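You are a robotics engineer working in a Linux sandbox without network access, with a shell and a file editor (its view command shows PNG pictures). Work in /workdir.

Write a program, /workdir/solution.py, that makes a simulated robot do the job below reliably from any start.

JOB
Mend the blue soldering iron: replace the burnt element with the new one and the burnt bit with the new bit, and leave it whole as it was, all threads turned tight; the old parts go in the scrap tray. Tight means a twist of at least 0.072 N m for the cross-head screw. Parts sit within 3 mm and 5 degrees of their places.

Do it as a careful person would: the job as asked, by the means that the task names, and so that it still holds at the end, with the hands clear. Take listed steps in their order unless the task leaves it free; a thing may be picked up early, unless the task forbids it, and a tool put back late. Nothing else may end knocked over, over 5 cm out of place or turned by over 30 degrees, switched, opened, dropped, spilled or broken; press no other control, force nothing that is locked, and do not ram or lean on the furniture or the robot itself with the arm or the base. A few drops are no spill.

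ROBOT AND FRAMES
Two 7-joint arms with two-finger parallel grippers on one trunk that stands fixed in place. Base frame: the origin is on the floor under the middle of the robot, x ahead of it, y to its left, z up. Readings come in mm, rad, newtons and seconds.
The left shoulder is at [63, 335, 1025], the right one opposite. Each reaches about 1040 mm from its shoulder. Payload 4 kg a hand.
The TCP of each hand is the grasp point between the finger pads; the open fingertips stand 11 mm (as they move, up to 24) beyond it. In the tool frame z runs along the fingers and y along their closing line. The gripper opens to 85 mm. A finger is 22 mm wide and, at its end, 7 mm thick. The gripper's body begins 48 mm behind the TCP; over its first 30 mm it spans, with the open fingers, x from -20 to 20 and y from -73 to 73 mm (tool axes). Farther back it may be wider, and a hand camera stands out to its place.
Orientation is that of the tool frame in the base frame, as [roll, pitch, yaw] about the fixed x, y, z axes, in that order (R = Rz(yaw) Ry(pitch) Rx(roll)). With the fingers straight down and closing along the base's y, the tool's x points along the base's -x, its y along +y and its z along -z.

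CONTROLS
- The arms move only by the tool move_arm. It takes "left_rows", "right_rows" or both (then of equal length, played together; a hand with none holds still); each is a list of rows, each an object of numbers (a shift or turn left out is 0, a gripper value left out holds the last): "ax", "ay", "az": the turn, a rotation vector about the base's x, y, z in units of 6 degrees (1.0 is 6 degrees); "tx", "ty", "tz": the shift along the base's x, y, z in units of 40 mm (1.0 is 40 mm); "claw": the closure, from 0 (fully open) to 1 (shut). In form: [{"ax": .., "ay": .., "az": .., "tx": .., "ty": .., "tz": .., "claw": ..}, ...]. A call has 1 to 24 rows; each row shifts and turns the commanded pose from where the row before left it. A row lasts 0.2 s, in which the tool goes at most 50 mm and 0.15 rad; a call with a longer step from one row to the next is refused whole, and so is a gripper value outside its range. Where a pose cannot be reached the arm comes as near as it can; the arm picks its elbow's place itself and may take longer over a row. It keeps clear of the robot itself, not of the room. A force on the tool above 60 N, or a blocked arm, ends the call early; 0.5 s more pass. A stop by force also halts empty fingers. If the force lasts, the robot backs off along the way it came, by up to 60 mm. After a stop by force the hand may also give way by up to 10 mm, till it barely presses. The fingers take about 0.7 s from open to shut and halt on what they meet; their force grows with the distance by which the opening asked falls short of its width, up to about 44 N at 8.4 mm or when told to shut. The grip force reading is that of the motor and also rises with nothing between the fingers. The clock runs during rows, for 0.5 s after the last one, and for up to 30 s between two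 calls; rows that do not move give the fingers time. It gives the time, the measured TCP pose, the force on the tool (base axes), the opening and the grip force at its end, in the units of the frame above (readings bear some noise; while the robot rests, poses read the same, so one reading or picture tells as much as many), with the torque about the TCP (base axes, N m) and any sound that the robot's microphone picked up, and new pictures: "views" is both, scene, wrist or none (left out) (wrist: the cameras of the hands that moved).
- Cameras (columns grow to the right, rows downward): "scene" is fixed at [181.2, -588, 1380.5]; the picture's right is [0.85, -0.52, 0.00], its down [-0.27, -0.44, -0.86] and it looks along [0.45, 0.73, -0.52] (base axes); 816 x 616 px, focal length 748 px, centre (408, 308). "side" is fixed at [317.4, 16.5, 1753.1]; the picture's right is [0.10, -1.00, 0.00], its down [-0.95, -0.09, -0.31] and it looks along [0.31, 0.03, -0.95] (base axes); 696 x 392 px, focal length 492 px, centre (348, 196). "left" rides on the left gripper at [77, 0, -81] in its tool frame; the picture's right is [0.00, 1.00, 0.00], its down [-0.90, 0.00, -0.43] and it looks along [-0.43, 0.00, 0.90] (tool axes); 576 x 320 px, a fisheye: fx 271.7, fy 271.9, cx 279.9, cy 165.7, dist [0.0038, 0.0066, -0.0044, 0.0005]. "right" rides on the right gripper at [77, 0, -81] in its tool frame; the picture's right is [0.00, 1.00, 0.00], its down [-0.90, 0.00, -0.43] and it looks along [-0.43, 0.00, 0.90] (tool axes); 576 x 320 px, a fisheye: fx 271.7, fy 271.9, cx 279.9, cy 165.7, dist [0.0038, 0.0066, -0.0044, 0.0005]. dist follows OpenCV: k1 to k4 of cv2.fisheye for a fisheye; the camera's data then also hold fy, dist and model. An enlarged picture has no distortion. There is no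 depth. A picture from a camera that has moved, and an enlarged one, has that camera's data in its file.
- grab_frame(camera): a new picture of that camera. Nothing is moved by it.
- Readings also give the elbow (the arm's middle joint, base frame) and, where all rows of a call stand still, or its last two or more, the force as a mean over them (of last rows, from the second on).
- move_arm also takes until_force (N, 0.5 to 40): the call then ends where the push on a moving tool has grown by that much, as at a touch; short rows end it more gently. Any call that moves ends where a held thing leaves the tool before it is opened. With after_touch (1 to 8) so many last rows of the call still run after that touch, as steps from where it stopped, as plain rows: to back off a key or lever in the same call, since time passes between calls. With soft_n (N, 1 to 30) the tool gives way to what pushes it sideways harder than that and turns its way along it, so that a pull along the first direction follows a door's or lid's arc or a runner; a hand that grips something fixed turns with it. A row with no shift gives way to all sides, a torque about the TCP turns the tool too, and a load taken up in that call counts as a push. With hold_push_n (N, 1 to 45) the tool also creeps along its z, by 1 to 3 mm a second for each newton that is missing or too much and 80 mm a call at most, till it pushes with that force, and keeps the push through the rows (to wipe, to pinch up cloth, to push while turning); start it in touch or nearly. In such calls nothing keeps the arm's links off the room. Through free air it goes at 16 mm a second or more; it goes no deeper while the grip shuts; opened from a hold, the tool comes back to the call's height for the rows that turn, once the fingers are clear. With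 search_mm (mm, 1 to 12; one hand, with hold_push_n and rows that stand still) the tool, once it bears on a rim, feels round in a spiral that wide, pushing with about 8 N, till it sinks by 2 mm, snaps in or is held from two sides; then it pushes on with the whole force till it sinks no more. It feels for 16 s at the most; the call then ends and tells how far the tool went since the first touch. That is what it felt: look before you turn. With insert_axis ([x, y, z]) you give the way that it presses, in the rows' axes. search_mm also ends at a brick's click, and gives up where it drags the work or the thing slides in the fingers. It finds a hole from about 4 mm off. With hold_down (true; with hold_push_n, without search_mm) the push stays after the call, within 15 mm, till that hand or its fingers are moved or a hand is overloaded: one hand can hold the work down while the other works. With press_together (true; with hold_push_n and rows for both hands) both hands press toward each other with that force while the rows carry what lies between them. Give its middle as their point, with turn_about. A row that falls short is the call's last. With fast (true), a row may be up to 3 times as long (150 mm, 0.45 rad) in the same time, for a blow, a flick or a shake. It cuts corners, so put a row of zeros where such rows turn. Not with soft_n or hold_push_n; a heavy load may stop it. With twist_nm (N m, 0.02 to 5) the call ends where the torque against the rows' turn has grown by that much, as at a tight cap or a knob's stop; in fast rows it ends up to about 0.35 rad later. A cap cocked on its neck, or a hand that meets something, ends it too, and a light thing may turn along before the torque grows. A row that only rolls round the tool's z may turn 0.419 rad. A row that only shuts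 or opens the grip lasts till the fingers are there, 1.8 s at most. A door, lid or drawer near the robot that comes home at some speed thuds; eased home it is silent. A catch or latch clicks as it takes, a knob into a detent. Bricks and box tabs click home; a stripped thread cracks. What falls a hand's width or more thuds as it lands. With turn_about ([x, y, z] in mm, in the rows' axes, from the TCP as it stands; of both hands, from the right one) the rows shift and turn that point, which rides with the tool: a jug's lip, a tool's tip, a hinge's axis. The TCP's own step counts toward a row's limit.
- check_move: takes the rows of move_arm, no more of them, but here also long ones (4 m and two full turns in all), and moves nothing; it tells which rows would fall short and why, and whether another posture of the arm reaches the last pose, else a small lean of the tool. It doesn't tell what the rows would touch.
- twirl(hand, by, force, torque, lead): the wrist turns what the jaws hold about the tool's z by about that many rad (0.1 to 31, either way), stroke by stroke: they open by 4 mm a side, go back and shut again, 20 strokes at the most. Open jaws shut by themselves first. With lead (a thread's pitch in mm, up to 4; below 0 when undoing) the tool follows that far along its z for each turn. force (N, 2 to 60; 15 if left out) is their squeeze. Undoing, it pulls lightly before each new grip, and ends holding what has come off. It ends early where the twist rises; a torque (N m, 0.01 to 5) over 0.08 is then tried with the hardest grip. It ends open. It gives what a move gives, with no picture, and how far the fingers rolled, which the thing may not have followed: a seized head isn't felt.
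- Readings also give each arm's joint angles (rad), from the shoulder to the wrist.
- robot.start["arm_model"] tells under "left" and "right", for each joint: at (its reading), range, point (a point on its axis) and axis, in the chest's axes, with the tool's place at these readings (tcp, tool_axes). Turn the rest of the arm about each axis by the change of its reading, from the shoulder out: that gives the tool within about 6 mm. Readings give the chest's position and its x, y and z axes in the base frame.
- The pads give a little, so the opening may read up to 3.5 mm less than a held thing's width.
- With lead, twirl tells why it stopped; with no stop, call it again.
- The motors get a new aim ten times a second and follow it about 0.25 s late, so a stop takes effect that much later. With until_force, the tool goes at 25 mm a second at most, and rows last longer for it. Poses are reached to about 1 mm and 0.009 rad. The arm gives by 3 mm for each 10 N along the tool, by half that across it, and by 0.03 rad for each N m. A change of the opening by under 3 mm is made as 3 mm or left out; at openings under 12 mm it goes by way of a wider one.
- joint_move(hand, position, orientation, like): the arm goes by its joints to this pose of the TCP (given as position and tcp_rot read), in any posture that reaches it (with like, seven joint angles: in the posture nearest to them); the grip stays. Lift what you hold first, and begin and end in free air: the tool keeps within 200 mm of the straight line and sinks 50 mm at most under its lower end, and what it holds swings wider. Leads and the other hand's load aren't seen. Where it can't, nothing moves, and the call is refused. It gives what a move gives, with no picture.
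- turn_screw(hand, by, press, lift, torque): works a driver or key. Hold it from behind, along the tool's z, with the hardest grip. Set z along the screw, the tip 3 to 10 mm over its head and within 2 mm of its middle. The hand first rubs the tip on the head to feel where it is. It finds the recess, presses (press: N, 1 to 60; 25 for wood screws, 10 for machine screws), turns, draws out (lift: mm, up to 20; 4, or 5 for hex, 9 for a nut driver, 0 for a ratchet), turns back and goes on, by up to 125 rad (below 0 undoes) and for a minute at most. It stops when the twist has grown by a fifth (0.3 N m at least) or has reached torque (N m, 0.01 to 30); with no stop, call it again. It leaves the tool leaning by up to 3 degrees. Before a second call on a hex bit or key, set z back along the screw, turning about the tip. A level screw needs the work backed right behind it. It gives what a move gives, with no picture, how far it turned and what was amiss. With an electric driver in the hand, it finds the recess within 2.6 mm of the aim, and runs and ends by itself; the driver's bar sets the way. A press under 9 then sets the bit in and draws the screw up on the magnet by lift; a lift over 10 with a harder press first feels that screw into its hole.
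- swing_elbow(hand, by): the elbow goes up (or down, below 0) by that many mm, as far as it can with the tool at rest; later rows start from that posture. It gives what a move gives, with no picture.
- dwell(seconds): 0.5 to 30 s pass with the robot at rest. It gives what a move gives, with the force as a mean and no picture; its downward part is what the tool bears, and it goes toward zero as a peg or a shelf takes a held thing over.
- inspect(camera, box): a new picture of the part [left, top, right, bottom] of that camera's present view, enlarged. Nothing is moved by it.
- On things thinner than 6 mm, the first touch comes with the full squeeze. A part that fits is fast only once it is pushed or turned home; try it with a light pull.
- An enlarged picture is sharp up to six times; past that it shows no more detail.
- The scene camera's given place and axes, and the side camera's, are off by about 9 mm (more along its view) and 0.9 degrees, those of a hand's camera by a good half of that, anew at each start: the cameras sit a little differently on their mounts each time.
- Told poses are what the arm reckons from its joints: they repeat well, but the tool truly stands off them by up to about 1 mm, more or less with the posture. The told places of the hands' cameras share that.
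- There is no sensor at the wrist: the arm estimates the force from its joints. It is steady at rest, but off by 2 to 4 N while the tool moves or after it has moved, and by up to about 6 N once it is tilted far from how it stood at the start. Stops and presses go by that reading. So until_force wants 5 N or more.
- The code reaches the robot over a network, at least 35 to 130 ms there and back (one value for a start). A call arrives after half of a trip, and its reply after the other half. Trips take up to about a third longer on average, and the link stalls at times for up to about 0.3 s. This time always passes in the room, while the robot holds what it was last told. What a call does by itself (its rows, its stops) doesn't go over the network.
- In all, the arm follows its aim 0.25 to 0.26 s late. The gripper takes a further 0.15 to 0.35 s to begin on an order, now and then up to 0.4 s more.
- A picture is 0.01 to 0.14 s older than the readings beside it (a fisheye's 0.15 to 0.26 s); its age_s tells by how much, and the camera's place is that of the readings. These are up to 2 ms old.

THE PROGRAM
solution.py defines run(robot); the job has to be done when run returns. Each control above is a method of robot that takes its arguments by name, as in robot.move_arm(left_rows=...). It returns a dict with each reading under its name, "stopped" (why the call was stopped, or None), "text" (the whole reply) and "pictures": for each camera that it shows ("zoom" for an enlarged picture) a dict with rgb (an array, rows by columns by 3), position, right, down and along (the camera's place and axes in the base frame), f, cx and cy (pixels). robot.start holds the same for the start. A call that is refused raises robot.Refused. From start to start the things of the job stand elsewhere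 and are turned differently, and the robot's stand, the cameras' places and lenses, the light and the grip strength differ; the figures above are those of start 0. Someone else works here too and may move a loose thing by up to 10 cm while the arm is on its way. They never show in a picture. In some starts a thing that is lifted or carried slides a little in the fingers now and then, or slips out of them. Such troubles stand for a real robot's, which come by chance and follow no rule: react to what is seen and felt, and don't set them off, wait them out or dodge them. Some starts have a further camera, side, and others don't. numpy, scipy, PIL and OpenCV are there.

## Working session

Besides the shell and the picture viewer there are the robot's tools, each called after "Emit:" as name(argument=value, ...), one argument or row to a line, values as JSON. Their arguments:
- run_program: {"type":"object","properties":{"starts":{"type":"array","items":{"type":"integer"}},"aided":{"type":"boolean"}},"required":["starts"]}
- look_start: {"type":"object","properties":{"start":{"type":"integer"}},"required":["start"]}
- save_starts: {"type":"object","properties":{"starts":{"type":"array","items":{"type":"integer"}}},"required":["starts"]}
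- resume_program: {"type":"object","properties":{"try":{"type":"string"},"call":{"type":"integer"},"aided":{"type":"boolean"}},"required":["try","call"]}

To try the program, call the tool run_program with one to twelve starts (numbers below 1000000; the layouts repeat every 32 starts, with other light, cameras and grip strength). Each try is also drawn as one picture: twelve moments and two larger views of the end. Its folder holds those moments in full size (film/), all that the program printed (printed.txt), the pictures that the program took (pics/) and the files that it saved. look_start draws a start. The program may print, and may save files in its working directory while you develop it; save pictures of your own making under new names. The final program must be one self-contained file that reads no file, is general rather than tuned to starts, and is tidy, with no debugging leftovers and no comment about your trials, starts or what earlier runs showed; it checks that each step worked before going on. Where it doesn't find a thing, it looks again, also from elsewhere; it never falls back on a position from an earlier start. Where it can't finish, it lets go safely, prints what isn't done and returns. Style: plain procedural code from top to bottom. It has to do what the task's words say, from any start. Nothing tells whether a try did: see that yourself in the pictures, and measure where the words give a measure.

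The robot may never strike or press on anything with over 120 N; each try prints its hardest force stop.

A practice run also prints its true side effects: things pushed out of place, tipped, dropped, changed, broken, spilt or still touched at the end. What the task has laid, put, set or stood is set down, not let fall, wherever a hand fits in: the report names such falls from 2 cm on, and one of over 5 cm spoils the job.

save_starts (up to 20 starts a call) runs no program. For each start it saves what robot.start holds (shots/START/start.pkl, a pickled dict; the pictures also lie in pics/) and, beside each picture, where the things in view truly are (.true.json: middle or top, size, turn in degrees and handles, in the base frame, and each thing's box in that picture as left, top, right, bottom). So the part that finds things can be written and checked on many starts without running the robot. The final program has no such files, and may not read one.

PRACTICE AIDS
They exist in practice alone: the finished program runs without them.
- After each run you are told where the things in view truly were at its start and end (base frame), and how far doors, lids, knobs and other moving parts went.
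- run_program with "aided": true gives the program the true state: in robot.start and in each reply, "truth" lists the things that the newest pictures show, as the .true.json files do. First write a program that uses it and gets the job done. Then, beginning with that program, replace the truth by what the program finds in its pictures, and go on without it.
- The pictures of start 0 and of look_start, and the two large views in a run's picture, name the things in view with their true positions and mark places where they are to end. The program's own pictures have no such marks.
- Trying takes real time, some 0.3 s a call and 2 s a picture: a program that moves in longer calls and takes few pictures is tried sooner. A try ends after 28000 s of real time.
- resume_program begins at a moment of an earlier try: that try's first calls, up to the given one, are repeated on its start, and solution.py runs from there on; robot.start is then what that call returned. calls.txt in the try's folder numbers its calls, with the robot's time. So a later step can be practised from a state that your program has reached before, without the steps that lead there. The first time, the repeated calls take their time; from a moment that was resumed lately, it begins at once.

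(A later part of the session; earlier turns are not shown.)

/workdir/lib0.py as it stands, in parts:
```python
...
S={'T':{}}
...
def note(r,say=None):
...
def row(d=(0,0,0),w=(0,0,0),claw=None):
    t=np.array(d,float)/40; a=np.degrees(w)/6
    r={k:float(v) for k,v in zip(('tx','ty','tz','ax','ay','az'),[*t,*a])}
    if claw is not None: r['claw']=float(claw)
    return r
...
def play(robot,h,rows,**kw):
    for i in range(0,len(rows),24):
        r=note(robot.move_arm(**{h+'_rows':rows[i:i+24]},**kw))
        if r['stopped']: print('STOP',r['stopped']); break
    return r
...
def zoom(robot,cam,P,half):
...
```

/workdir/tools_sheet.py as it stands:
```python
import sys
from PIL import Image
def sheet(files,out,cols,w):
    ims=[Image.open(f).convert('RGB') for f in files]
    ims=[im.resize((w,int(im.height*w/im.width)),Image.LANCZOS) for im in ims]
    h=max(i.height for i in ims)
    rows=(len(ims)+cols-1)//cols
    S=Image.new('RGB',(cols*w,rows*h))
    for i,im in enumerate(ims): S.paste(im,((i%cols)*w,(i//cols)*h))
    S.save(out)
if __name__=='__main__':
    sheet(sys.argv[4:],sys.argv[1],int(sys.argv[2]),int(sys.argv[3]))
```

```bash
cd /workdir; cut -c1-220 runs/013_start0/printed.txt | head -36; python3 tools_sheet.py tmp/a.png 5 380 runs/013_start0/pics/*zoom.png
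```

```text
down 268.6 tip [607.58 118.93 895.37] F [-2.1, -0.6, 15.3] M [-0.07, 0.17, -0.05] q7 -2.122 | screw ([603.0, 120.0, 887.0], 100.0, [877.0, 897.0])  []
fast 274.1 tip [606.1  114.33 885.64] F [0.8, -3.1, -2.2] M [-0.47, -0.26, 0.03] q7 2.147 | screw ([603.0, 120.0, 887.0], 146.0, [877.0, 896.0])  []
up 275.9 tip [607.3  118.69 899.93] F [-0.7, -2.0, -1.9] M [0.02, -0.29, -0.04] q7 2.149 | screw ([603.0, 120.0, 887.0], 146.0, [877.0, 896.0])  []
back 281.3 tip [607.89 119.53 899.71] F [0.0, -0.6, -1.1] M [-0.06, -0.18, -0.1] q7 -2.154 | screw ([603.0, 120.0, 887.0], 146.0, [877.0, 896.0])  []
down 282.9 tip [608.21 120.   895.8 ] F [-2.6, -0.4, 10.6] M [0.29, 0.0, 0.09] q7 -2.15 | screw ([603.0, 120.0, 887.0], 146.0, [877.0, 896.0])  []
fast 288.4 tip [608.   119.19 887.91] F [1.1, 1.3, -0.6] M [-0.42, 0.01, 0.06] q7 2.14 | screw ([603.0, 120.0, 887.0], 139.0, [877.0, 896.0])  []
up 289.3 tip [608.05 118.88 900.  ] F [1.0, -0.1, -2.7] M [-0.23, -0.02, -0.1] q7 2.145 | screw ([603.0, 120.0, 887.0], 139.0, [877.0, 896.0])  []
back 294.8 tip [607.27 118.57 900.44] F [-0.9, -1.1, -1.1] M [0.11, -0.31, 0.06] q7 -2.155 | screw ([603.0, 120.0, 887.0], 139.0, [877.0, 896.0])  []
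down 296.4 tip [607.79 118.9  888.25] F [-0.8, 0.4, -0.8] M [-0.2, -0.11, 0.09] q7 -2.15 | screw ([603.0, 120.0, 887.0], 139.0, [877.0, 896.0])  []
fast 301.9 tip [607.09 118.74 887.86] F [-0.3, -1.7, -1.6] M [-0.07, 0.06, -0.01] q7 2.143 | screw ([603.0, 120.0, 887.0], 135.0, [877.0, 896.0])  []
up 302.9 tip [607.59 119.47 900.41] F [-0.3, 0.0, -1.9] M [-0.17, -0.27, -0.16] q7 2.145 | screw ([603.0, 120.0, 887.0], 135.0, [877.0, 896.0])  []
back 308.3 tip [606.34 119.15 899.9 ] F [-0.3, -0.4, -1.9] M [0.03, -0.21, 0.14] q7 -2.161 | screw ([603.0, 120.0, 887.0], 135.0, [877.0, 896.0])  []
down 310.0 tip [607.16 119.8  890.34] F [0.0, 0.9, 4.2] M [-0.13, -0.32, 0.06] q7 -2.159 | screw ([603.0, 120.0, 887.0], 135.0, [877.0, 896.0])  []
fast 315.4 tip [607.53 119.62 887.87] F [-1.2, -1.1, -1.8] M [0.05, -0.38, 0.04] q7 2.136 | screw ([603.0, 120.0, 887.0], 136.0, [877.0, 896.0])  []
up 316.4 tip [606.98 119.44 900.08] F [-1.8, -0.7, -1.5] M [-0.13, -0.37, 0.08] q7 2.14 | screw ([603.0, 120.0, 887.0], 136.0, [877.0, 896.0])  []
back 321.8 tip [608.13 119.24 900.49] F [0.3, -0.2, -0.7] M [-0.27, 0.09, 0.06] q7 -2.164 | screw ([603.0, 120.0, 887.0], 136.0, [877.0, 896.0])  []
down 323.5 tip [608.35 119.57 890.2 ] F [-0.8, 0.2, 3.3] M [-0.16, -0.1, 0.11] q7 -2.159 | screw ([603.0, 120.0, 887.0], 135.0, [877.0, 896.0])  []
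fast 328.9 tip [608.55 114.97 888.43] F [0.5, -4.4, -1.2] M [-0.53, -0.43, -0.04] q7 2.136 | screw ([603.0, 120.0, 887.0], 135.0, [877.0, 896.0])  []
up 330.1 tip [607.12 120.56 900.35] F [-1.9, -0.2, -3.1] M [-0.15, -0.32, -0.12] q7 2.133 | screw ([603.0, 120.0, 887.0], 135.0, [877.0, 896.0])  []
back 335.6 tip [606.24 119.16 899.79] F [-0.9, 0.0, -2.0] M [-0.09, -0.39, 0.12] q7 -2.171 | screw ([603.0, 120.0, 887.0], 135.0, [877.0, 896.0])  []
down 337.2 tip [607.14 119.46 895.45] F [-3.2, 1.4, 8.2] M [-0.22, -0.09, 0.1] q7 -2.176 | screw ([603.0, 120.0, 887.0], 134.0, [877.0, 896.0])  []
fast 342.7 tip [609.67 115.24 889.01] F [1.8, -2.0, 1.1] M [-0.76, -0.22, -0.05] q7 2.126 | screw ([603.0, 120.0, 887.0], 111.0, [877.0, 896.0])  []
up 343.7 tip [606.31 119.73 899.78] F [0.4, -0.2, -0.3] M [-0.03, 0.13, -0.2] q7 2.128 | screw ([603.0, 120.0, 887.0], 109.0, [877.0, 896.0])  []
back 349.1 tip [605.88 119.15 899.95] F [0.8, 0.0, -0.9] M [-0.11, -0.03, -0.08] q7 -2.183 | screw ([603.0, 120.0, 887.0], 109.0, [877.0, 896.0])  []
down 350.8 tip [606.38 119.3  895.36] F [-0.5, 1.0, 9.8] M [0.03, 0.17, -0.11] q7 -2.18 | screw ([603.0, 120.0, 887.0], 109.0, [877.0, 896.0])  []
fast 356.2 tip [605.07 121.52 891.71] F [-2.4, 1.4, 5.9] M [0.04, 0.33, 0.14] q7 2.11 | screw ([603.0, 120.0, 886.0], -65.0, [877.0, 896.0])  []
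up 357.2 tip [607.86 117.92 900.22] F [-1.3, -1.1, -2.0] M [-0.06, -0.25, 0.1] q7 2.115 | screw ([603.0, 120.0, 886.0], -65.0, [877.0, 896.0])  []
back 362.6 tip [607.92 119.64 899.7 ] F [-1.7, 0.4, -0.9] M [-0.05, -0.34, -0.01] q7 -2.182 | screw ([603.0, 120.0, 886.0], -65.0, [877.0, 896.0])  []
down 364.3 tip [608.6  119.85 894.46] F [-3.0, 1.1, 8.3] M [-0.04, -0.25, -0.08] q7 -2.178 | screw ([603.0, 120.0, 886.0], -65.0, [877.0, 896.0])  []
fast 369.7 tip [607.01 114.38 888.78] F [0.3, -5.4, 2.1] M [-0.41, -0.27, 0.09] q7 2.117 | screw ([603.0, 120.0, 886.0], -86.0, [877.0, 896.0])  []
up 370.7 tip [605.38 119.68 899.79] F [0.0, -1.6, -2.3] M [0.05, 0.07, 0.05] q7 2.115 | screw ([603.0, 120.0, 886.0], -83.0, [877.0, 896.0])  []
back 376.1 tip [605.42 119.12 899.9 ] F [-0.1, -0.8, -2.0] M [0.07, -0.25, -0.08] q7 -2.192 | screw ([603.0, 120.0, 886.0], -83.0, [877.0, 896.0])  []
down 377.8 tip [604.96 117.81 892.78] F [-2.3, 0.1, 7.9] M [-0.32, 0.16, 0.04] q7 -2.185 | screw ([603.0, 120.0, 886.0], -83.0, [877.0, 896.0])  []
fast 383.2 tip [604.59 121.78 891.19] F [-2.0, 1.7, 3.7] M [0.19, 0.0, -0.01] q7 2.086 | screw ([603.0, 120.0, 886.0], 27.0, [876.0, 895.0])  []
up 384.2 tip [605.31 117.69 900.07] F [-0.1, -0.3, -3.4] M [-0.13, -0.25, 0.01] q7 2.093 | screw ([603.0, 120.0, 886.0], 26.0, [876.0, 895.0])  []
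back 389.7 tip [605.15 119.31 899.4 ] F [-0.8, 0.3, -1.4] M [-0.18, -0.37, -0.03] q7 -2.169 | screw ([603.0, 120.0, 886.0], 26.0, [876.0, 895.0])  []
```

View /workdir/tmp/a.png

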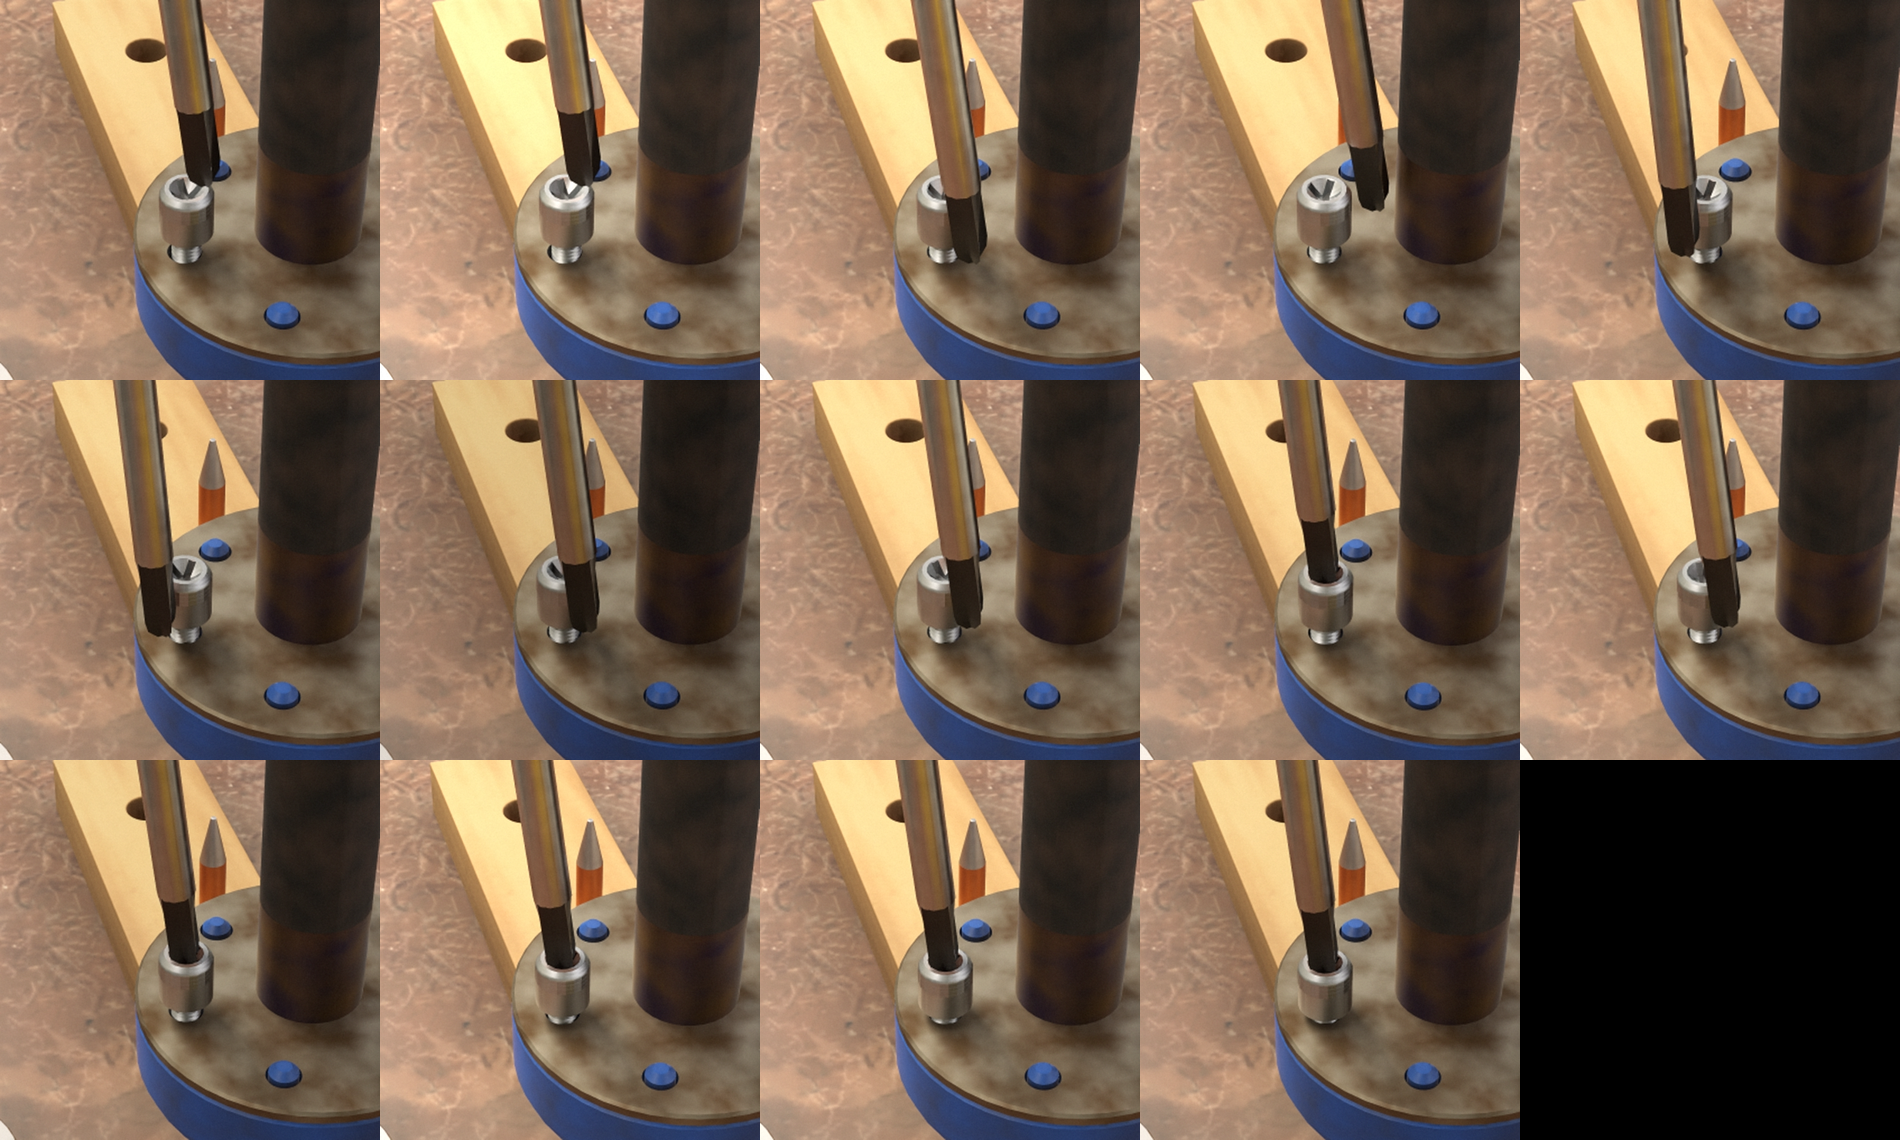

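```bash
cd /workdir; cat > e.py <<'EOF'
tip=np.array([-4.8,0.7,156.4])
def tipnow():
    return S['left'][0]+S['left'][1]@tip
def spin(robot,ax,ang,dz,n,**kw):
    return play(robot,'left',[row((0,0,dz/n),ax*ang/n)]*n+[row()]*2,turn_about=[float(v) for v in S['left'][1]@tip],**kw)
def run(robot):
    note(robot.start)
    t0=time.time()
    L=Rot.from_rotvec(np.radians(6)*np.array([-0.36,-0.93,0])).as_matrix()
    ax=L@Z
    play(robot,'left',[row((0,0,30))])
    T=np.array([604.9,118.1,925.])
    def say(tag,r): print(tag,r['time_s'],'e',tipnow()-T,'tcp',S['left'][0],'F',r['left_wrist_force'],'M',r['left_moment'],r['left_joint angles'])
    for k in range(3):
        r=play(robot,'left',[row()]); say('zero',r)
    for ax_ in (0,1):
      for sg in (1,-1):
        for k in range(5):
            r=play(robot,'left',[row(np.eye(3)[ax_]*.5*sg)]); say('step%d %d'%(ax_,sg),r)
    for k in range(8):
        r=spin(robot,ax,-1.5*np.pi,0,21,fast=True); say('fw',r)
        r=play(robot,'left',[row((0,0,12))]); say('up',r)
        r=spin(robot,ax,1.5*np.pi,0,21,fast=True); say('back',r)
        for j in range(4):
            e=T-tipnow(); e[2]=-3
            r=play(robot,'left',[row(e)] if k%2 else [row(e/3)]*3); say('   corr',r)
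    print('real',time.time()-t0)
EOF
cat lib0.py e.py > solution.py
```

```text
(no output)
```

Emit:
resume_program(
  try="runs/012_start0",
  call=136,
  aided=true,
)

```text
start 0: the program ran to its end; ended at 415 s after 80 calls; force stops 0; side effects: bay screwdriver is still touched; picture: runs/014_start0/film.png
truly, at the start (base frame, mm): new element middle [552.0, 212.0, 789.0], turned 19.0 degrees; new bit middle [655.0, 275.0, 777.0], turned -89.0 degrees; cross-head screw middle [636.0, 101.0, 882.0], turned -90.0 degrees; cross-head screw middle [603.0, 120.0, 882.0], turned -90.0 degrees; burnt element middle [625.0, 120.0, 918.0], turned -90.0 degrees; burnt bit middle [625.0, 120.0, 977.0], turned -90.0 degrees; iron scrap top [656.0, -192.0, 744.0], turned -108.0 degrees
truly, at the end (base frame, mm): new element middle [552.0, 212.0, 789.0], turned 19.0 degrees; new bit middle [655.0, 275.0, 777.0], turned -89.0 degrees; cross-head screw middle [636.0, 101.0, 882.0], turned -90.0 degrees; cross-head screw middle [636.0, 139.0, 882.0], turned -90.0 degrees; cross-head screw middle [603.0, 120.0, 887.0], turned 99.0 degrees; burnt element middle [625.0, 120.0, 918.0], turned -90.0 degrees; burnt bit middle [623.0, -165.0, 748.0], turned -74.0 degrees; cross screwdriver middle [593.0, 124.0, 1032.0], turned -40.0 degrees; screw block middle [726.0, -1.0, 751.0], turned -124.0 degrees; scrap tray middle [656.0, -191.0, 752.0], turned -108.0 degrees; spares block middle [654.0, 320.0, 751.0], turned -89.0 degrees; leaflet middle [965.0, 31.0, 873.0], turned -96.0 degrees; white mains cord middle [792.0, 292.0, 745.0]
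-2.19]
   corr 382.3 e [-0.34  0.82  7.59] tcp [ 587.8  129.6 1087.8] F [-0.9, 1.3, -1.6] M [-0.41, -0.29, 0.2] [0.571, 0.56, 0.44, 0.997, -0.251, 1.529, -2.187]
   corr 383.1 e [ 0.62 -0.89  4.51] tcp [ 588.5  127.8 1084.7] F [-0.7, 1.1, -2.0] M [-0.32, -0.17, 0.07] [0.574, 0.564, 0.44, 1.004, -0.251, 1.52, -2.189]
fw 388.6 e [ 0.35 -0.42  4.16] tcp [ 585.1  120.8 1084.3] F [0.2, 0.4, -1.3] M [-0.31, -0.02, 0.03] [0.126, 0.597, -0.539, 0.99, 0.319, 1.515, 2.15]
up 389.4 e [ 0.55 -0.   16.96] tcp [ 585.3  121.2 1097.1] F [-0.5, 0.5, -2.4] M [-0.25, -0.38, -0.17] [0.133, 0.597, -0.539, 0.948, 0.319, 1.555, 2.157]
back 394.8 e [-0.14 -0.16 16.72] tcp [ 587.   128.8 1096.8] F [2.1, -0.6, -1.4] M [0.0, 0.14, -0.11] [0.559, 0.553, 0.412, 0.977, -0.232, 1.545, -2.208]
   corr 396.1 e [-0.07  0.45 13.74] tcp [ 586.8  129.3 1093.8] F [2.4, -1.0, -0.3] M [0.09, 0.2, -0.02] [0.56, 0.552, 0.412, 0.99, -0.232, 1.532, -2.204]
   corr 397.3 e [-0.58  0.6   9.68] tcp [ 586.7  129.3 1089.8] F [1.4, -0.6, -0.4] M [0.06, 0.2, 0.05] [0.562, 0.552, 0.412, 1.0, -0.232, 1.522, -2.204]
   corr 398.6 e [0.98 0.21 7.72] tcp [ 587.9  128.9 1087.8] F [0.2, -0.5, -0.4] M [-0.2, -0.07, -0.03] [0.562, 0.555, 0.412, 1.004, -0.232, 1.517, -2.204]
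   corr 399.8 e [-0.32 -0.39  4.82] tcp [ 586.6  128.3 1084.9] F [-0.4, -0.7, -0.8] M [-0.18, -0.13, 0.01] [0.565, 0.552, 0.412, 1.018, -0.23, 1.504, -2.204]
fw 405.2 e [ 0.51 -0.96  4.69] tcp [ 585.9  121.  1084.9] F [-0.5, 0.9, -3.3] M [-0.38, -0.18, -0.07] [0.112, 0.604, -0.565, 0.984, 0.33, 1.522, 2.143]
up 406.1 e [ 0.07 -1.73 17.09] tcp [ 585.5  120.4 1097.3] F [0.4, 0.5, -3.1] M [-0.38, -0.01, -0.18] [0.12, 0.606, -0.567, 0.942, 0.33, 1.562, 2.157]
back 411.5 e [ 0.33 -1.69 16.73] tcp [ 587.4  127.4 1096.8] F [0.6, -1.0, -2.9] M [-0.11, -0.02, -0.03] [0.59, 0.562, 0.478, 0.974, -0.272, 1.552, -2.187]
   corr 412.3 e [ 0.11 -0.22 13.73] tcp [ 587.2  128.9 1093.8] F [1.2, -1.0, -1.9] M [-0.05, -0.03, -0.15] [0.59, 0.559, 0.478, 0.99, -0.272, 1.539, -2.183]
   corr 413.2 e [-0.79  0.18 11.03] tcp [ 586.3  129.3 1091.1] F [-0.2, 0.0, -1.2] M [-0.04, -0.05, 0.01] [0.592, 0.555, 0.478, 1.002, -0.271, 1.529, -2.182]
   corr 414.0 e [ 0.2  -0.37  7.18] tcp [ 587.7  128.6 1087.3] F [-0.4, -0.3, -2.0] M [-0.27, -0.05, 0.16] [0.592, 0.56, 0.476, 1.007, -0.272, 1.522, -2.182]
   corr 414.8 e [0.21 0.48 4.43] tcp [ 587.3  129.6 1084.5] F [0.2, 0.1, -2.5] M [-0.21, -0.01, 0.07] [0.593, 0.557, 0.476, 1.021, -0.271, 1.51, -2.178]
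real 174.11707377433777
```

```bash
cd /workdir; cut -c1-220 runs/014_start0/printed.txt
```

```text
zero 269.3 e [2.02 3.27 4.68] tcp [ 589.5  132.2 1084.8] F [-1.5, -1.7, -1.3] M [0.01, -0.46, -0.12] [0.611, 0.569, 0.532, 1.011, -0.305, 1.524, -2.154]
zero 270.1 e [2.02 3.27 4.78] tcp [ 589.5  132.2 1084.9] F [-1.5, -1.6, -1.3] M [0.01, -0.45, -0.13] [0.611, 0.569, 0.532, 1.011, -0.305, 1.524, -2.154]
zero 271.0 e [2.02 3.27 4.78] tcp [ 589.5  132.2 1084.9] F [-1.5, -1.6, -1.3] M [0.02, -0.43, -0.13] [0.611, 0.569, 0.532, 1.011, -0.305, 1.524, -2.154]
step0 1 271.8 e [2.02 3.27 4.78] tcp [ 589.5  132.2 1084.9] F [-1.5, -1.6, -1.3] M [0.01, -0.45, -0.14] [0.611, 0.569, 0.532, 1.011, -0.305, 1.524, -2.154]
step0 1 272.7 e [2.22 3.17 4.88] tcp [ 589.7  132.1 1085. ] F [-1.5, -1.2, -1.3] M [0.01, -0.43, -0.12] [0.611, 0.569, 0.532, 1.011, -0.305, 1.524, -2.154]
step0 1 273.5 e [3.72 3.77 5.08] tcp [ 591.2  132.7 1085.2] F [-1.5, -0.2, -1.5] M [-0.07, -0.29, -0.12] [0.606, 0.572, 0.532, 1.004, -0.307, 1.527, -2.152]
step0 1 274.3 e [3.72 3.67 4.88] tcp [ 591.2  132.6 1085. ] F [-1.5, -0.2, -1.5] M [-0.07, -0.32, -0.12] [0.607, 0.572, 0.532, 1.004, -0.307, 1.527, -2.152]
step0 1 275.2 e [4.52 2.87 4.58] tcp [ 592.   131.8 1084.7] F [-1.7, -0.2, -1.1] M [-0.14, -0.26, -0.06] [0.606, 0.576, 0.532, 1.0, -0.307, 1.529, -2.152]
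step0 -1 276.0 e [4.42 2.87 4.68] tcp [ 591.9  131.8 1084.8] F [-1.6, -0.3, -1.1] M [-0.12, -0.26, -0.05] [0.606, 0.576, 0.532, 1.0, -0.307, 1.529, -2.152]
step0 -1 276.8 e [3.62 3.57 4.38] tcp [ 591.1  132.5 1084.5] F [-1.3, -0.6, -1.3] M [-0.14, -0.15, -0.03] [0.607, 0.572, 0.532, 1.005, -0.307, 1.525, -2.152]
step0 -1 277.7 e [3.72 3.67 4.28] tcp [ 591.2  132.6 1084.4] F [-1.2, -0.6, -1.3] M [-0.1, -0.14, -0.02] [0.607, 0.572, 0.532, 1.005, -0.307, 1.525, -2.152]
step0 -1 278.5 e [2.32 3.37 5.38] tcp [ 589.8  132.3 1085.5] F [-0.8, 0.5, -1.4] M [-0.11, -0.38, -0.23] [0.609, 0.569, 0.532, 1.009, -0.305, 1.525, -2.154]
step0 -1 279.4 e [2.42 3.37 5.08] tcp [ 589.9  132.3 1085.2] F [-0.7, 0.4, -1.4] M [-0.11, -0.37, -0.23] [0.609, 0.571, 0.532, 1.009, -0.305, 1.525, -2.154]
step1 1 280.2 e [2.42 3.37 5.18] tcp [ 589.9  132.3 1085.3] F [-0.8, 0.4, -1.3] M [-0.09, -0.38, -0.25] [0.609, 0.569, 0.532, 1.009, -0.305, 1.525, -2.154]
step1 1 281.1 e [2.12 4.87 4.78] tcp [ 589.6  133.8 1084.9] F [-0.8, -0.2, -1.3] M [-0.09, -0.35, -0.32] [0.609, 0.567, 0.532, 1.014, -0.305, 1.524, -2.15]
step1 1 281.9 e [2.22 4.77 4.68] tcp [ 589.7  133.7 1084.8] F [-0.9, -0.3, -1.4] M [-0.09, -0.36, -0.3] [0.609, 0.567, 0.532, 1.014, -0.305, 1.524, -2.15]
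step1 1 282.8 e [2.12 4.77 4.68] tcp [ 589.6  133.7 1084.8] F [-0.8, -0.2, -1.3] M [-0.09, -0.35, -0.31] [0.609, 0.567, 0.532, 1.014, -0.305, 1.524, -2.15]
step1 1 283.6 e [2.42 5.47 4.68] tcp [ 589.9  134.4 1084.8] F [-0.8, -0.6, -1.4] M [0.06, -0.3, -0.23] [0.607, 0.569, 0.532, 1.014, -0.305, 1.522, -2.149]
step1 -1 284.4 e [2.42 5.37 4.58] tcp [ 589.9  134.3 1084.7] F [-0.8, -0.6, -1.3] M [0.06, -0.28, -0.24] [0.607, 0.569, 0.532, 1.014, -0.305, 1.522, -2.149]
step1 -1 285.3 e [2.02 4.67 5.38] tcp [ 589.5  133.6 1085.5] F [-0.4, -0.3, -1.2] M [0.07, -0.3, -0.11] [0.609, 0.567, 0.532, 1.012, -0.305, 1.524, -2.15]
step1 -1 286.1 e [2.02 4.77 4.98] tcp [ 589.5  133.7 1085.1] F [-0.5, -0.3, -1.4] M [0.06, -0.35, -0.08] [0.609, 0.567, 0.532, 1.014, -0.305, 1.524, -2.15]
step1 -1 286.9 e [1.52 3.87 4.48] tcp [ 589.   132.8 1084.6] F [-0.3, -0.1, -1.2] M [0.06, -0.29, -0.14] [0.611, 0.567, 0.532, 1.016, -0.304, 1.522, -2.152]
step1 -1 287.8 e [1.52 3.97 4.78] tcp [ 589.   132.9 1084.9] F [-0.2, 0.0, -1.2] M [0.05, -0.28, -0.14] [0.611, 0.567, 0.532, 1.014, -0.304, 1.522, -2.152]
fw 293.2 e [1.88 3.34 5.18] tcp [ 586.6  125.4 1085.3] F [0.4, 0.6, -1.8] M [-0.07, -0.06, -0.08] [0.143, 0.583, -0.469, 0.993, 0.267, 1.506, 2.189]
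up 294.1 e [ 1.91  3.65 16.75] tcp [ 586.9  125.8 1096.9] F [0.5, 0.1, -2.8] M [-0.4, -0.17, -0.05] [0.148, 0.585, -0.469, 0.953, 0.267, 1.543, 2.194]
back 299.5 e [ 2.46  2.48 17.01] tcp [ 590.3  131.1 1097.2] F [0.5, -0.4, -1.4] M [-0.11, -0.03, 0.01] [0.613, 0.578, 0.553, 0.96, -0.318, 1.573, -2.152]
   corr 300.8 e [-0.14  0.28 14.41] tcp [ 587.7  128.9 1094.6] F [0.4, 0.3, -1.1] M [-0.1, 0.1, 0.1] [0.621, 0.571, 0.553, 0.979, -0.314, 1.559, -2.154]
   corr 302.0 e [-0.24  0.18 11.21] tcp [ 587.6  128.8 1091.4] F [1.3, 0.4, -1.4] M [-0.13, 0.15, 0.27] [0.625, 0.572, 0.553, 0.99, -0.314, 1.548, -2.154]
   corr 303.2 e [ 0.06 -0.32  7.71] tcp [ 587.9  128.3 1087.9] F [0.6, 0.3, -1.8] M [0.02, -0.06, 0.1] [0.625, 0.572, 0.552, 0.998, -0.314, 1.539, -2.154]
   corr 304.5 e [ 0.06 -0.52  5.01] tcp [ 587.9  128.1 1085.2] F [1.0, -0.1, -2.0] M [-0.11, -0.05, 0.04] [0.627, 0.572, 0.552, 1.007, -0.314, 1.531, -2.152]
fw 309.9 e [0.15 0.28 4.76] tcp [ 585.   122.1 1084.9] F [1.1, -0.1, -0.8] M [-0.15, 0.06, -0.08] [0.143, 0.585, -0.487, 0.995, 0.281, 1.506, 2.176]
up 310.7 e [ 0.05  0.4  16.56] tcp [ 584.9  122.2 1096.7] F [0.7, -0.5, -2.3] M [-0.24, 0.09, -0.03] [0.148, 0.586, -0.487, 0.956, 0.281, 1.545, 2.18]
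back 316.2 e [ 0.22  0.22 15.9 ] tcp [ 588.2  128.9 1096.1] F [-0.2, 0.3, -1.9] M [-0.27, -0.33, 0.07] [0.595, 0.569, 0.501, 0.967, -0.286, 1.562, -2.175]
   corr 317.0 e [ 0.32  0.02 14.2 ] tcp [ 588.3  128.7 1094.4] F [-0.3, 0.5, -2.3] M [-0.41, -0.31, -0.06] [0.595, 0.569, 0.499, 0.974, -0.286, 1.555, -2.173]
   corr 317.9 e [-0.11  0.3  10.95] tcp [ 587.6  129.2 1091.1] F [0.2, -0.4, -1.1] M [-0.22, -0.14, -0.02] [0.599, 0.565, 0.499, 0.99, -0.284, 1.543, -2.171]
   corr 318.7 e [ 0.12 -0.28  7.2 ] tcp [ 588.1  128.4 1087.4] F [0.4, -0.8, -0.2] M [-0.21, 0.1, 0.09] [0.6, 0.567, 0.499, 0.997, -0.284, 1.534, -2.171]
   corr 319.5 e [0.02 0.12 4.5 ] tcp [ 588.   128.8 1084.7] F [0.7, -0.7, 0.4] M [-0.17, -0.13, 0.17] [0.602, 0.567, 0.499, 1.007, -0.284, 1.524, -2.169]
fw 325.0 e [-1.25  0.68  4.  ] tcp [ 584.1  122.9 1084.2] F [-0.5, 0.1, -0.3] M [-0.16, -0.27, 0.12] [0.134, 0.585, -0.497, 1.0, 0.283, 1.504, 2.175]
up 325.9 e [-1.06  1.25 17.14] tcp [ 584.   123.3 1097.3] F [-0.9, -0.8, -0.7] M [0.07, -0.15, 0.09] [0.141, 0.585, -0.497, 0.958, 0.283, 1.545, 2.18]
back 331.3 e [-0.91 -0.08 16.68] tcp [ 586.6  128.9 1096.8] F [-0.1, -0.8, -1.8] M [-0.24, 0.08, -0.05] [0.595, 0.56, 0.49, 0.977, -0.278, 1.553, -2.178]
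   corr 332.6 e [ 0.35 -0.33 13.64] tcp [ 588.   128.4 1093.8] F [-0.2, -0.8, -0.3] M [-0.24, -0.06, 0.04] [0.593, 0.564, 0.489, 0.981, -0.279, 1.546, -2.176]
   corr 333.8 e [-0.23  0.18 11.18] tcp [ 587.3  129.2 1091.3] F [-0.3, -0.1, -0.1] M [-0.2, -0.1, 0.1] [0.595, 0.562, 0.489, 0.995, -0.278, 1.536, -2.175]
   corr 335.1 e [-0.55  0.47  7.44] tcp [ 587.1  129.2 1087.6] F [-0.9, -1.1, -0.2] M [0.05, -0.34, 0.16] [0.597, 0.562, 0.489, 1.007, -0.278, 1.525, -2.173]
   corr 336.3 e [0.75 0.07 4.44] tcp [ 588.4  128.8 1084.6] F [-0.7, -1.3, -1.6] M [-0.1, -0.09, 0.13] [0.597, 0.564, 0.489, 1.011, -0.278, 1.518, -2.173]
fw 341.8 e [0.71 0.33 4.33] tcp [ 585.   122.2 1084.4] F [-2.1, -1.3, -0.6] M [-0.17, -0.43, 0.09] [0.134, 0.585, -0.504, 1.002, 0.291, 1.501, 2.168]
up 342.6 e [ 0.31 -0.47 16.53] tcp [ 584.6  121.4 1096.6] F [-0.6, -0.2, -1.0] M [-0.2, -0.14, 0.08] [0.143, 0.586, -0.504, 0.962, 0.291, 1.539, 2.171]
back 348.1 e [ 1.8   0.46 16.79] tcp [ 589.6  128.7 1097. ] F [-0.8, 0.1, -0.3] M [-0.31, -0.17, 0.12] [0.585, 0.569, 0.476, 0.958, -0.271, 1.564, -2.185]
   corr 348.9 e [ 0.18 -0.37 13.99] tcp [ 588.   127.9 1094.2] F [-0.1, 0.0, 0.2] M [-0.2, -0.11, 0.08] [0.59, 0.565, 0.476, 0.974, -0.269, 1.552, -2.185]
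   corr 349.7 e [-0.22  0.53 11.09] tcp [ 587.6  128.8 1091.3] F [0.3, -0.1, 0.2] M [-0.17, -0.21, 0.14] [0.59, 0.564, 0.476, 0.988, -0.269, 1.539, -2.183]
   corr 350.6 e [-0.92 -0.37  7.89] tcp [ 586.9  127.9 1088.1] F [0.1, -0.3, -0.2] M [-0.31, -0.19, 0.13] [0.593, 0.564, 0.476, 0.998, -0.267, 1.532, -2.183]
   corr 351.4 e [0.18 0.03 4.79] tcp [ 588.   128.3 1085. ] F [-1.1, -0.3, -0.3] M [-0.2, -0.25, 0.13] [0.592, 0.565, 0.475, 1.004, -0.269, 1.524, -2.182]
fw 356.8 e [0.57 0.99 4.43] tcp [ 585.7  122.9 1084.6] F [0.1, 1.1, -2.4] M [-0.35, -0.01, 0.0] [0.129, 0.592, -0.515, 0.991, 0.298, 1.511, 2.168]
up 357.6 e [ 0.36  0.62 17.26] tcp [ 585.2  122.4 1097.4] F [1.1, -0.7, -2.2] M [-0.12, 0.14, 0.15] [0.138, 0.592, -0.515, 0.949, 0.298, 1.552, 2.171]
back 363.1 e [ 1.34  0.98 17.  ] tcp [ 589.6  130.1 1097.2] F [-0.5, -1.7, 0.1] M [-0.04, -0.13, 0.12] [0.576, 0.569, 0.473, 0.958, -0.276, 1.566, -2.18]
   corr 364.3 e [-0.48 -0.36 13.6 ] tcp [ 587.8  128.8 1093.8] F [0.9, -1.8, -0.1] M [0.24, 0.01, 0.22] [0.583, 0.565, 0.471, 0.976, -0.272, 1.552, -2.182]
   corr 365.6 e [ 0.42  0.34 10.7 ] tcp [ 588.7  129.5 1090.9] F [1.0, -1.6, -1.3] M [-0.09, 0.25, 0.11] [0.581, 0.567, 0.471, 0.983, -0.274, 1.545, -2.178]
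   corr 366.8 e [ 0.02 -0.66  7.7 ] tcp [ 588.3  128.5 1087.9] F [0.2, -0.8, -1.1] M [-0.06, -0.03, 0.13] [0.585, 0.567, 0.471, 0.991, -0.272, 1.536, -2.18]
   corr 368.0 e [0.62 0.54 4.5 ] tcp [ 588.9  129.7 1084.7] F [0.4, -1.9, -1.0] M [0.08, 0.01, 0.21] [0.583, 0.567, 0.471, 1.002, -0.274, 1.525, -2.176]
fw 373.5 e [-0.57  1.01  4.64] tcp [ 584.4  122.5 1084.8] F [-0.5, -1.1, -1.2] M [-0.11, -0.22, 0.15] [0.12, 0.593, -0.541, 0.997, 0.316, 1.513, 2.155]
up 374.3 e [-1.13  0.77 16.55] tcp [ 583.7  122.2 1096.7] F [0.1, -1.4, -1.9] M [0.12, -0.13, -0.03] [0.127, 0.592, -0.541, 0.958, 0.316, 1.55, 2.159]
back 379.8 e [-1.14  0.96 16.45] tcp [ 586.6  129.9 1096.6] F [0.1, 1.0, -2.0] M [-0.36, 0.06, 0.09] [0.569, 0.559, 0.442, 0.974, -0.251, 1.553, -2.19]
   corr 380.6 e [-0.1   0.68 13.6 ] tcp [ 587.9  129.4 1093.8] F [-1.4, 1.5, -1.6] M [-0.48, -0.14, 0.05] [0.569, 0.56, 0.44, 0.977, -0.251, 1.546, -2.19]
   corr 381.5 e [-0.52 -0.55 10.4 ] tcp [ 587.5  128.2 1090.6] F [-1.2, 1.8, -1.4] M [-0.24, -0.14, 0.1] [0.572, 0.56, 0.44, 0.988, -0.251, 1.536, -2.19]
   corr 382.3 e [-0.34  0.82  7.59] tcp [ 587.8  129.6 1087.8] F [-0.9, 1.3, -1.6] M [-0.41, -0.29, 0.2] [0.571, 0.56, 0.44, 0.997, -0.251, 1.529, -2.187]
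   corr 383.1 e [ 0.62 -0.89  4.51] tcp [ 588.5  127.8 1084.7] F [-0.7, 1.1, -2.0] M [-0.32, -0.17, 0.07] [0.574, 0.564, 0.44, 1.004, -0.251, 1.52, -2.189]
fw 388.6 e [ 0.35 -0.42  4.16] tcp [ 585.1  120.8 1084.3] F [0.2, 0.4, -1.3] M [-0.31, -0.02, 0.03] [0.126, 0.597, -0.539, 0.99, 0.319, 1.515, 2.15]
up 389.4 e [ 0.55 -0.   16.96] tcp [ 585.3  121.2 1097.1] F [-0.5, 0.5, -2.4] M [-0.25, -0.38, -0.17] [0.133, 0.597, -0.539, 0.948, 0.319, 1.555, 2.157]
back 394.8 e [-0.14 -0.16 16.72] tcp [ 587.   128.8 1096.8] F [2.1, -0.6, -1.4] M [0.0, 0.14, -0.11] [0.559, 0.553, 0.412, 0.977, -0.232, 1.545, -2.208]
   corr 396.1 e [-0.07  0.45 13.74] tcp [ 586.8  129.3 1093.8] F [2.4, -1.0, -0.3] M [0.09, 0.2, -0.02] [0.56, 0.552, 0.412, 0.99, -0.232, 1.532, -2.204]
   corr 397.3 e [-0.58  0.6   9.68] tcp [ 586.7  129.3 1089.8] F [1.4, -0.6, -0.4] M [0.06, 0.2, 0.05] [0.562, 0.552, 0.412, 1.0, -0.232, 1.522, -2.204]
   corr 398.6 e [0.98 0.21 7.72] tcp [ 587.9  128.9 1087.8] F [0.2, -0.5, -0.4] M [-0.2, -0.07, -0.03] [0.562, 0.555, 0.412, 1.004, -0.232, 1.517, -2.204]
   corr 399.8 e [-0.32 -0.39  4.82] tcp [ 586.6  128.3 1084.9] F [-0.4, -0.7, -0.8] M [-0.18, -0.13, 0.01] [0.565, 0.552, 0.412, 1.018, -0.23, 1.504, -2.204]
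fw 405.2 e [ 0.51 -0.96  4.69] tcp [ 585.9  121.  1084.9] F [-0.5, 0.9, -3.3] M [-0.38, -0.18, -0.07] [0.112, 0.604, -0.565, 0.984, 0.33, 1.522, 2.143]
up 406.1 e [ 0.07 -1.73 17.09] tcp [ 585.5  120.4 1097.3] F [0.4, 0.5, -3.1] M [-0.38, -0.01, -0.18] [0.12, 0.606, -0.567, 0.942, 0.33, 1.562, 2.157]
back 411.5 e [ 0.33 -1.69 16.73] tcp [ 587.4  127.4 1096.8] F [0.6, -1.0, -2.9] M [-0.11, -0.02, -0.03] [0.59, 0.562, 0.478, 0.974, -0.272, 1.552, -2.187]
   corr 412.3 e [ 0.11 -0.22 13.73] tcp [ 587.2  128.9 1093.8] F [1.2, -1.0, -1.9] M [-0.05, -0.03, -0.15] [0.59, 0.559, 0.478, 0.99, -0.272, 1.539, -2.183]
   corr 413.2 e [-0.79  0.18 11.03] tcp [ 586.3  129.3 1091.1] F [-0.2, 0.0, -1.2] M [-0.04, -0.05, 0.01] [0.592, 0.555, 0.478, 1.002, -0.271, 1.529, -2.182]
   corr 414.0 e [ 0.2  -0.37  7.18] tcp [ 587.7  128.6 1087.3] F [-0.4, -0.3, -2.0] M [-0.27, -0.05, 0.16] [0.592, 0.56, 0.476, 1.007, -0.272, 1.522, -2.182]
   corr 414.8 e [0.21 0.48 4.43] tcp [ 587.3  129.6 1084.5] F [0.2, 0.1, -2.5] M [-0.21, -0.01, 0.07] [0.593, 0.557, 0.476, 1.021, -0.271, 1.51, -2.178]
real 174.11707377433777
```

```bash
cd /workdir; tail -2 runs/013_start0/calls.txt; cat > e.py <<'EOF'
tip=np.array([-4.8,0.7,156.4])
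def tipnow():
    return S['left'][0]+S['left'][1]@tip
def sc():
    for t in S['truth']:
        if t['name']=='cross-head screw' and t['centre'][0]<615: return t
def b2(r,tag):
    t=sc()
    print(tag,r['time_s'],'tip',tipnow(),'F',r['left_wrist_force'],'M',r['left_moment'],'q7',r['left_joint angles'][6],'| screw',t and (t['yaw'],t['foot_top_z']),r['stopped'] or '',[l for l in r['text'].split('\n') if 'sound' in l or 'heard' in l])
def spin(robot,ax,ang,dz,n,**kw):
    return play(robot,'left',[row((0,0,dz/n),ax*ang/n)]*n+[row()]*2,turn_about=[float(v) for v in S['left'][1]@tip],**kw)
def run(robot):
    note(robot.start)
    t0=time.time()
    c=np.array([603,120,893.])
    L=Rot.from_rotvec(np.radians(6)*np.array([-0.36,-0.93,0])).as_matrix()
    ax=L@Z
    zoom(robot,'right',c,25)
    n=0
    for k in range(8):
        top=sc()['foot_top_z'][1]
        for dz in (3,0):
            r=play(robot,'left',[row(np.array([604.9,118.1,top+dz])-tipnow())]); b2(r,'  aim')
        r=play(robot,'left',[row((0,0,-3.5))]*2+[row()]*2); b2(r,'down')
        if top<=891:
            for j in range(18):
                r=spin(robot,ax,-np.pi/12,-0.03,2); b2(r,'   step')
            n+=1
        else:
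            r=spin(robot,ax,-1.5*np.pi,-0.6,21,fast=True); b2(r,'fast')
        zoom(robot,'right',c,25)
        r=play(robot,'left',[row((0,0,12))]); b2(r,'up')
        r=spin(robot,ax,1.5*np.pi,0,21,fast=True); b2(r,'back')
        if n==2: break
    print('real',time.time()-t0)
EOF
cat lib0.py e.py > solution.py
```

```text
196 424.7 s move_arm
197 430.2 s move_arm
```

Emit:
resume_program(
  try="runs/013_start0",
  call=197,
  aided=true,
)

```text
start 0: the program ran to its end; ended at 551 s after 57 calls; force stops 0; side effects: bay screwdriver is still touched; picture: runs/015_start0/film.png
truly, at the start (base frame, mm): new element middle [552.0, 212.0, 789.0], turned 19.0 degrees; new bit middle [655.0, 275.0, 777.0], turned -89.0 degrees; cross-head screw middle [636.0, 101.0, 882.0], turned -90.0 degrees; cross-head screw middle [603.0, 120.0, 882.0], turned -90.0 degrees; burnt element middle [625.0, 120.0, 918.0], turned -90.0 degrees; burnt bit middle [625.0, 120.0, 977.0], turned -90.0 degrees; iron scrap top [656.0, -192.0, 744.0], turned -108.0 degrees
truly, at the end (base frame, mm): new element middle [552.0, 212.0, 789.0], turned 19.0 degrees; new bit middle [655.0, 275.0, 777.0], turned -89.0 degrees; cross-head screw middle [636.0, 101.0, 882.0], turned -90.0 degrees; cross-head screw middle [636.0, 139.0, 882.0], turned -90.0 degrees; cross-head screw middle [603.0, 120.0, 884.0], turned 117.0 degrees; burnt element middle [625.0, 120.0, 918.0], turned -90.0 degrees; burnt bit middle [623.0, -165.0, 748.0], turned -74.0 degrees; cross screwdriver middle [593.0, 122.0, 1003.0], turned -42.0 degrees; screw block middle [726.0, -1.0, 751.0], turned -124.0 degrees; scrap tray middle [656.0, -191.0, 752.0], turned -108.0 degrees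; spares block middle [654.0, 320.0, 751.0], turned -89.0 degrees; leaflet middle [965.0, 31.0, 873.0], turned -96.0 degrees; white mains cord middle [792.0, 292.0, 745.0]
 0.5, -1.8] M [-0.21, -0.18, -0.02] q7 2.091 | screw (-153.0, [876.0, 895.0])  []
back 505.7 tip [604.82 118.74 899.5 ] F [-0.6, 1.0, -1.5] M [-0.36, -0.11, -0.13] q7 -2.169 | screw (-153.0, [876.0, 895.0])  []
  aim 506.6 tip [604.64 117.59 898.84] F [-0.7, 1.3, -1.4] M [-0.36, -0.06, 0.09] q7 -2.171 | screw (-153.0, [876.0, 895.0])  []
  aim 507.4 tip [605.46 118.93 894.84] F [-0.2, 0.5, -1.4] M [-0.21, -0.11, -0.04] q7 -2.168 | screw (-153.0, [876.0, 895.0])  []
down 508.8 tip [605.16 118.91 892.58] F [-0.5, 0.7, 4.7] M [-0.03, 0.02, -0.03] q7 -2.164 | screw (-153.0, [876.0, 895.0])  []
fast 514.3 tip [604.59 120.74 890.34] F [-0.3, 1.8, 3.2] M [0.11, -0.03, 0.19] q7 2.117 | screw (-63.0, [875.0, 894.0])  []
up 515.2 tip [604.02 118.38 899.93] F [0.1, 0.6, -0.9] M [-0.27, 0.05, -0.09] q7 2.126 | screw (-63.0, [875.0, 894.0])  []
back 520.7 tip [604.83 118.08 899.86] F [-0.5, -0.5, -1.1] M [-0.05, -0.01, 0.12] q7 -2.182 | screw (-63.0, [875.0, 894.0])  []
  aim 521.5 tip [605.09 118.14 896.68] F [-1.5, -0.4, -1.5] M [-0.12, -0.31, 0.29] q7 -2.18 | screw (-63.0, [875.0, 894.0])  []
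  aim 522.4 tip [605.23 118.08 893.96] F [-1.6, 0.1, -0.5] M [-0.15, -0.22, 0.26] q7 -2.178 | screw (-63.0, [875.0, 894.0])  []
down 523.8 tip [604.03 118.48 890.36] F [-1.9, 0.5, 4.7] M [-0.04, -0.02, 0.16] q7 -2.176 | screw (-64.0, [875.0, 894.0])  []
fast 529.3 tip [604.73 120.57 889.43] F [-0.2, 0.4, 1.1] M [0.25, -0.16, 0.12] q7 2.11 | screw (27.0, [875.0, 894.0])  []
up 530.3 tip [603.23 117.5  898.9 ] F [-1.1, -0.8, -2.7] M [-0.17, -0.31, -0.24] q7 2.115 | screw (27.0, [875.0, 894.0])  []
back 535.7 tip [603.55 117.81 899.4 ] F [-1.3, -0.4, 0.1] M [-0.06, -0.34, 0.08] q7 -2.19 | screw (27.0, [875.0, 894.0])  []
  aim 536.5 tip [605.25 118.11 896.6 ] F [-1.3, -1.1, -0.3] M [0.13, -0.36, 0.28] q7 -2.187 | screw (27.0, [875.0, 894.0])  []
  aim 537.4 tip [604.68 118.32 894.53] F [0.0, -0.7, -0.4] M [0.01, -0.15, 0.13] q7 -2.185 | screw (27.0, [875.0, 894.0])  []
down 538.8 tip [603.97 118.48 889.68] F [-1.1, -0.2, 4.1] M [-0.13, 0.02, 0.15] q7 -2.183 | screw (26.0, [875.0, 894.0])  []
fast 544.2 tip [604.58 120.79 889.18] F [0.9, 0.6, 2.0] M [0.48, 0.04, 0.09] q7 2.096 | screw (117.0, [874.0, 893.0])  []
up 545.2 tip [604.31 117.19 899.07] F [-0.1, -1.0, -2.4] M [-0.19, -0.04, 0.0] q7 2.107 | screw (117.0, [874.0, 893.0])  []
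back 550.7 tip [603.59 118.23 899.59] F [-0.4, 1.1, -0.7] M [-0.39, -0.01, 0.03] q7 -2.197 | screw (117.0, [874.0, 893.0])  []
real 162.8920600414276
```

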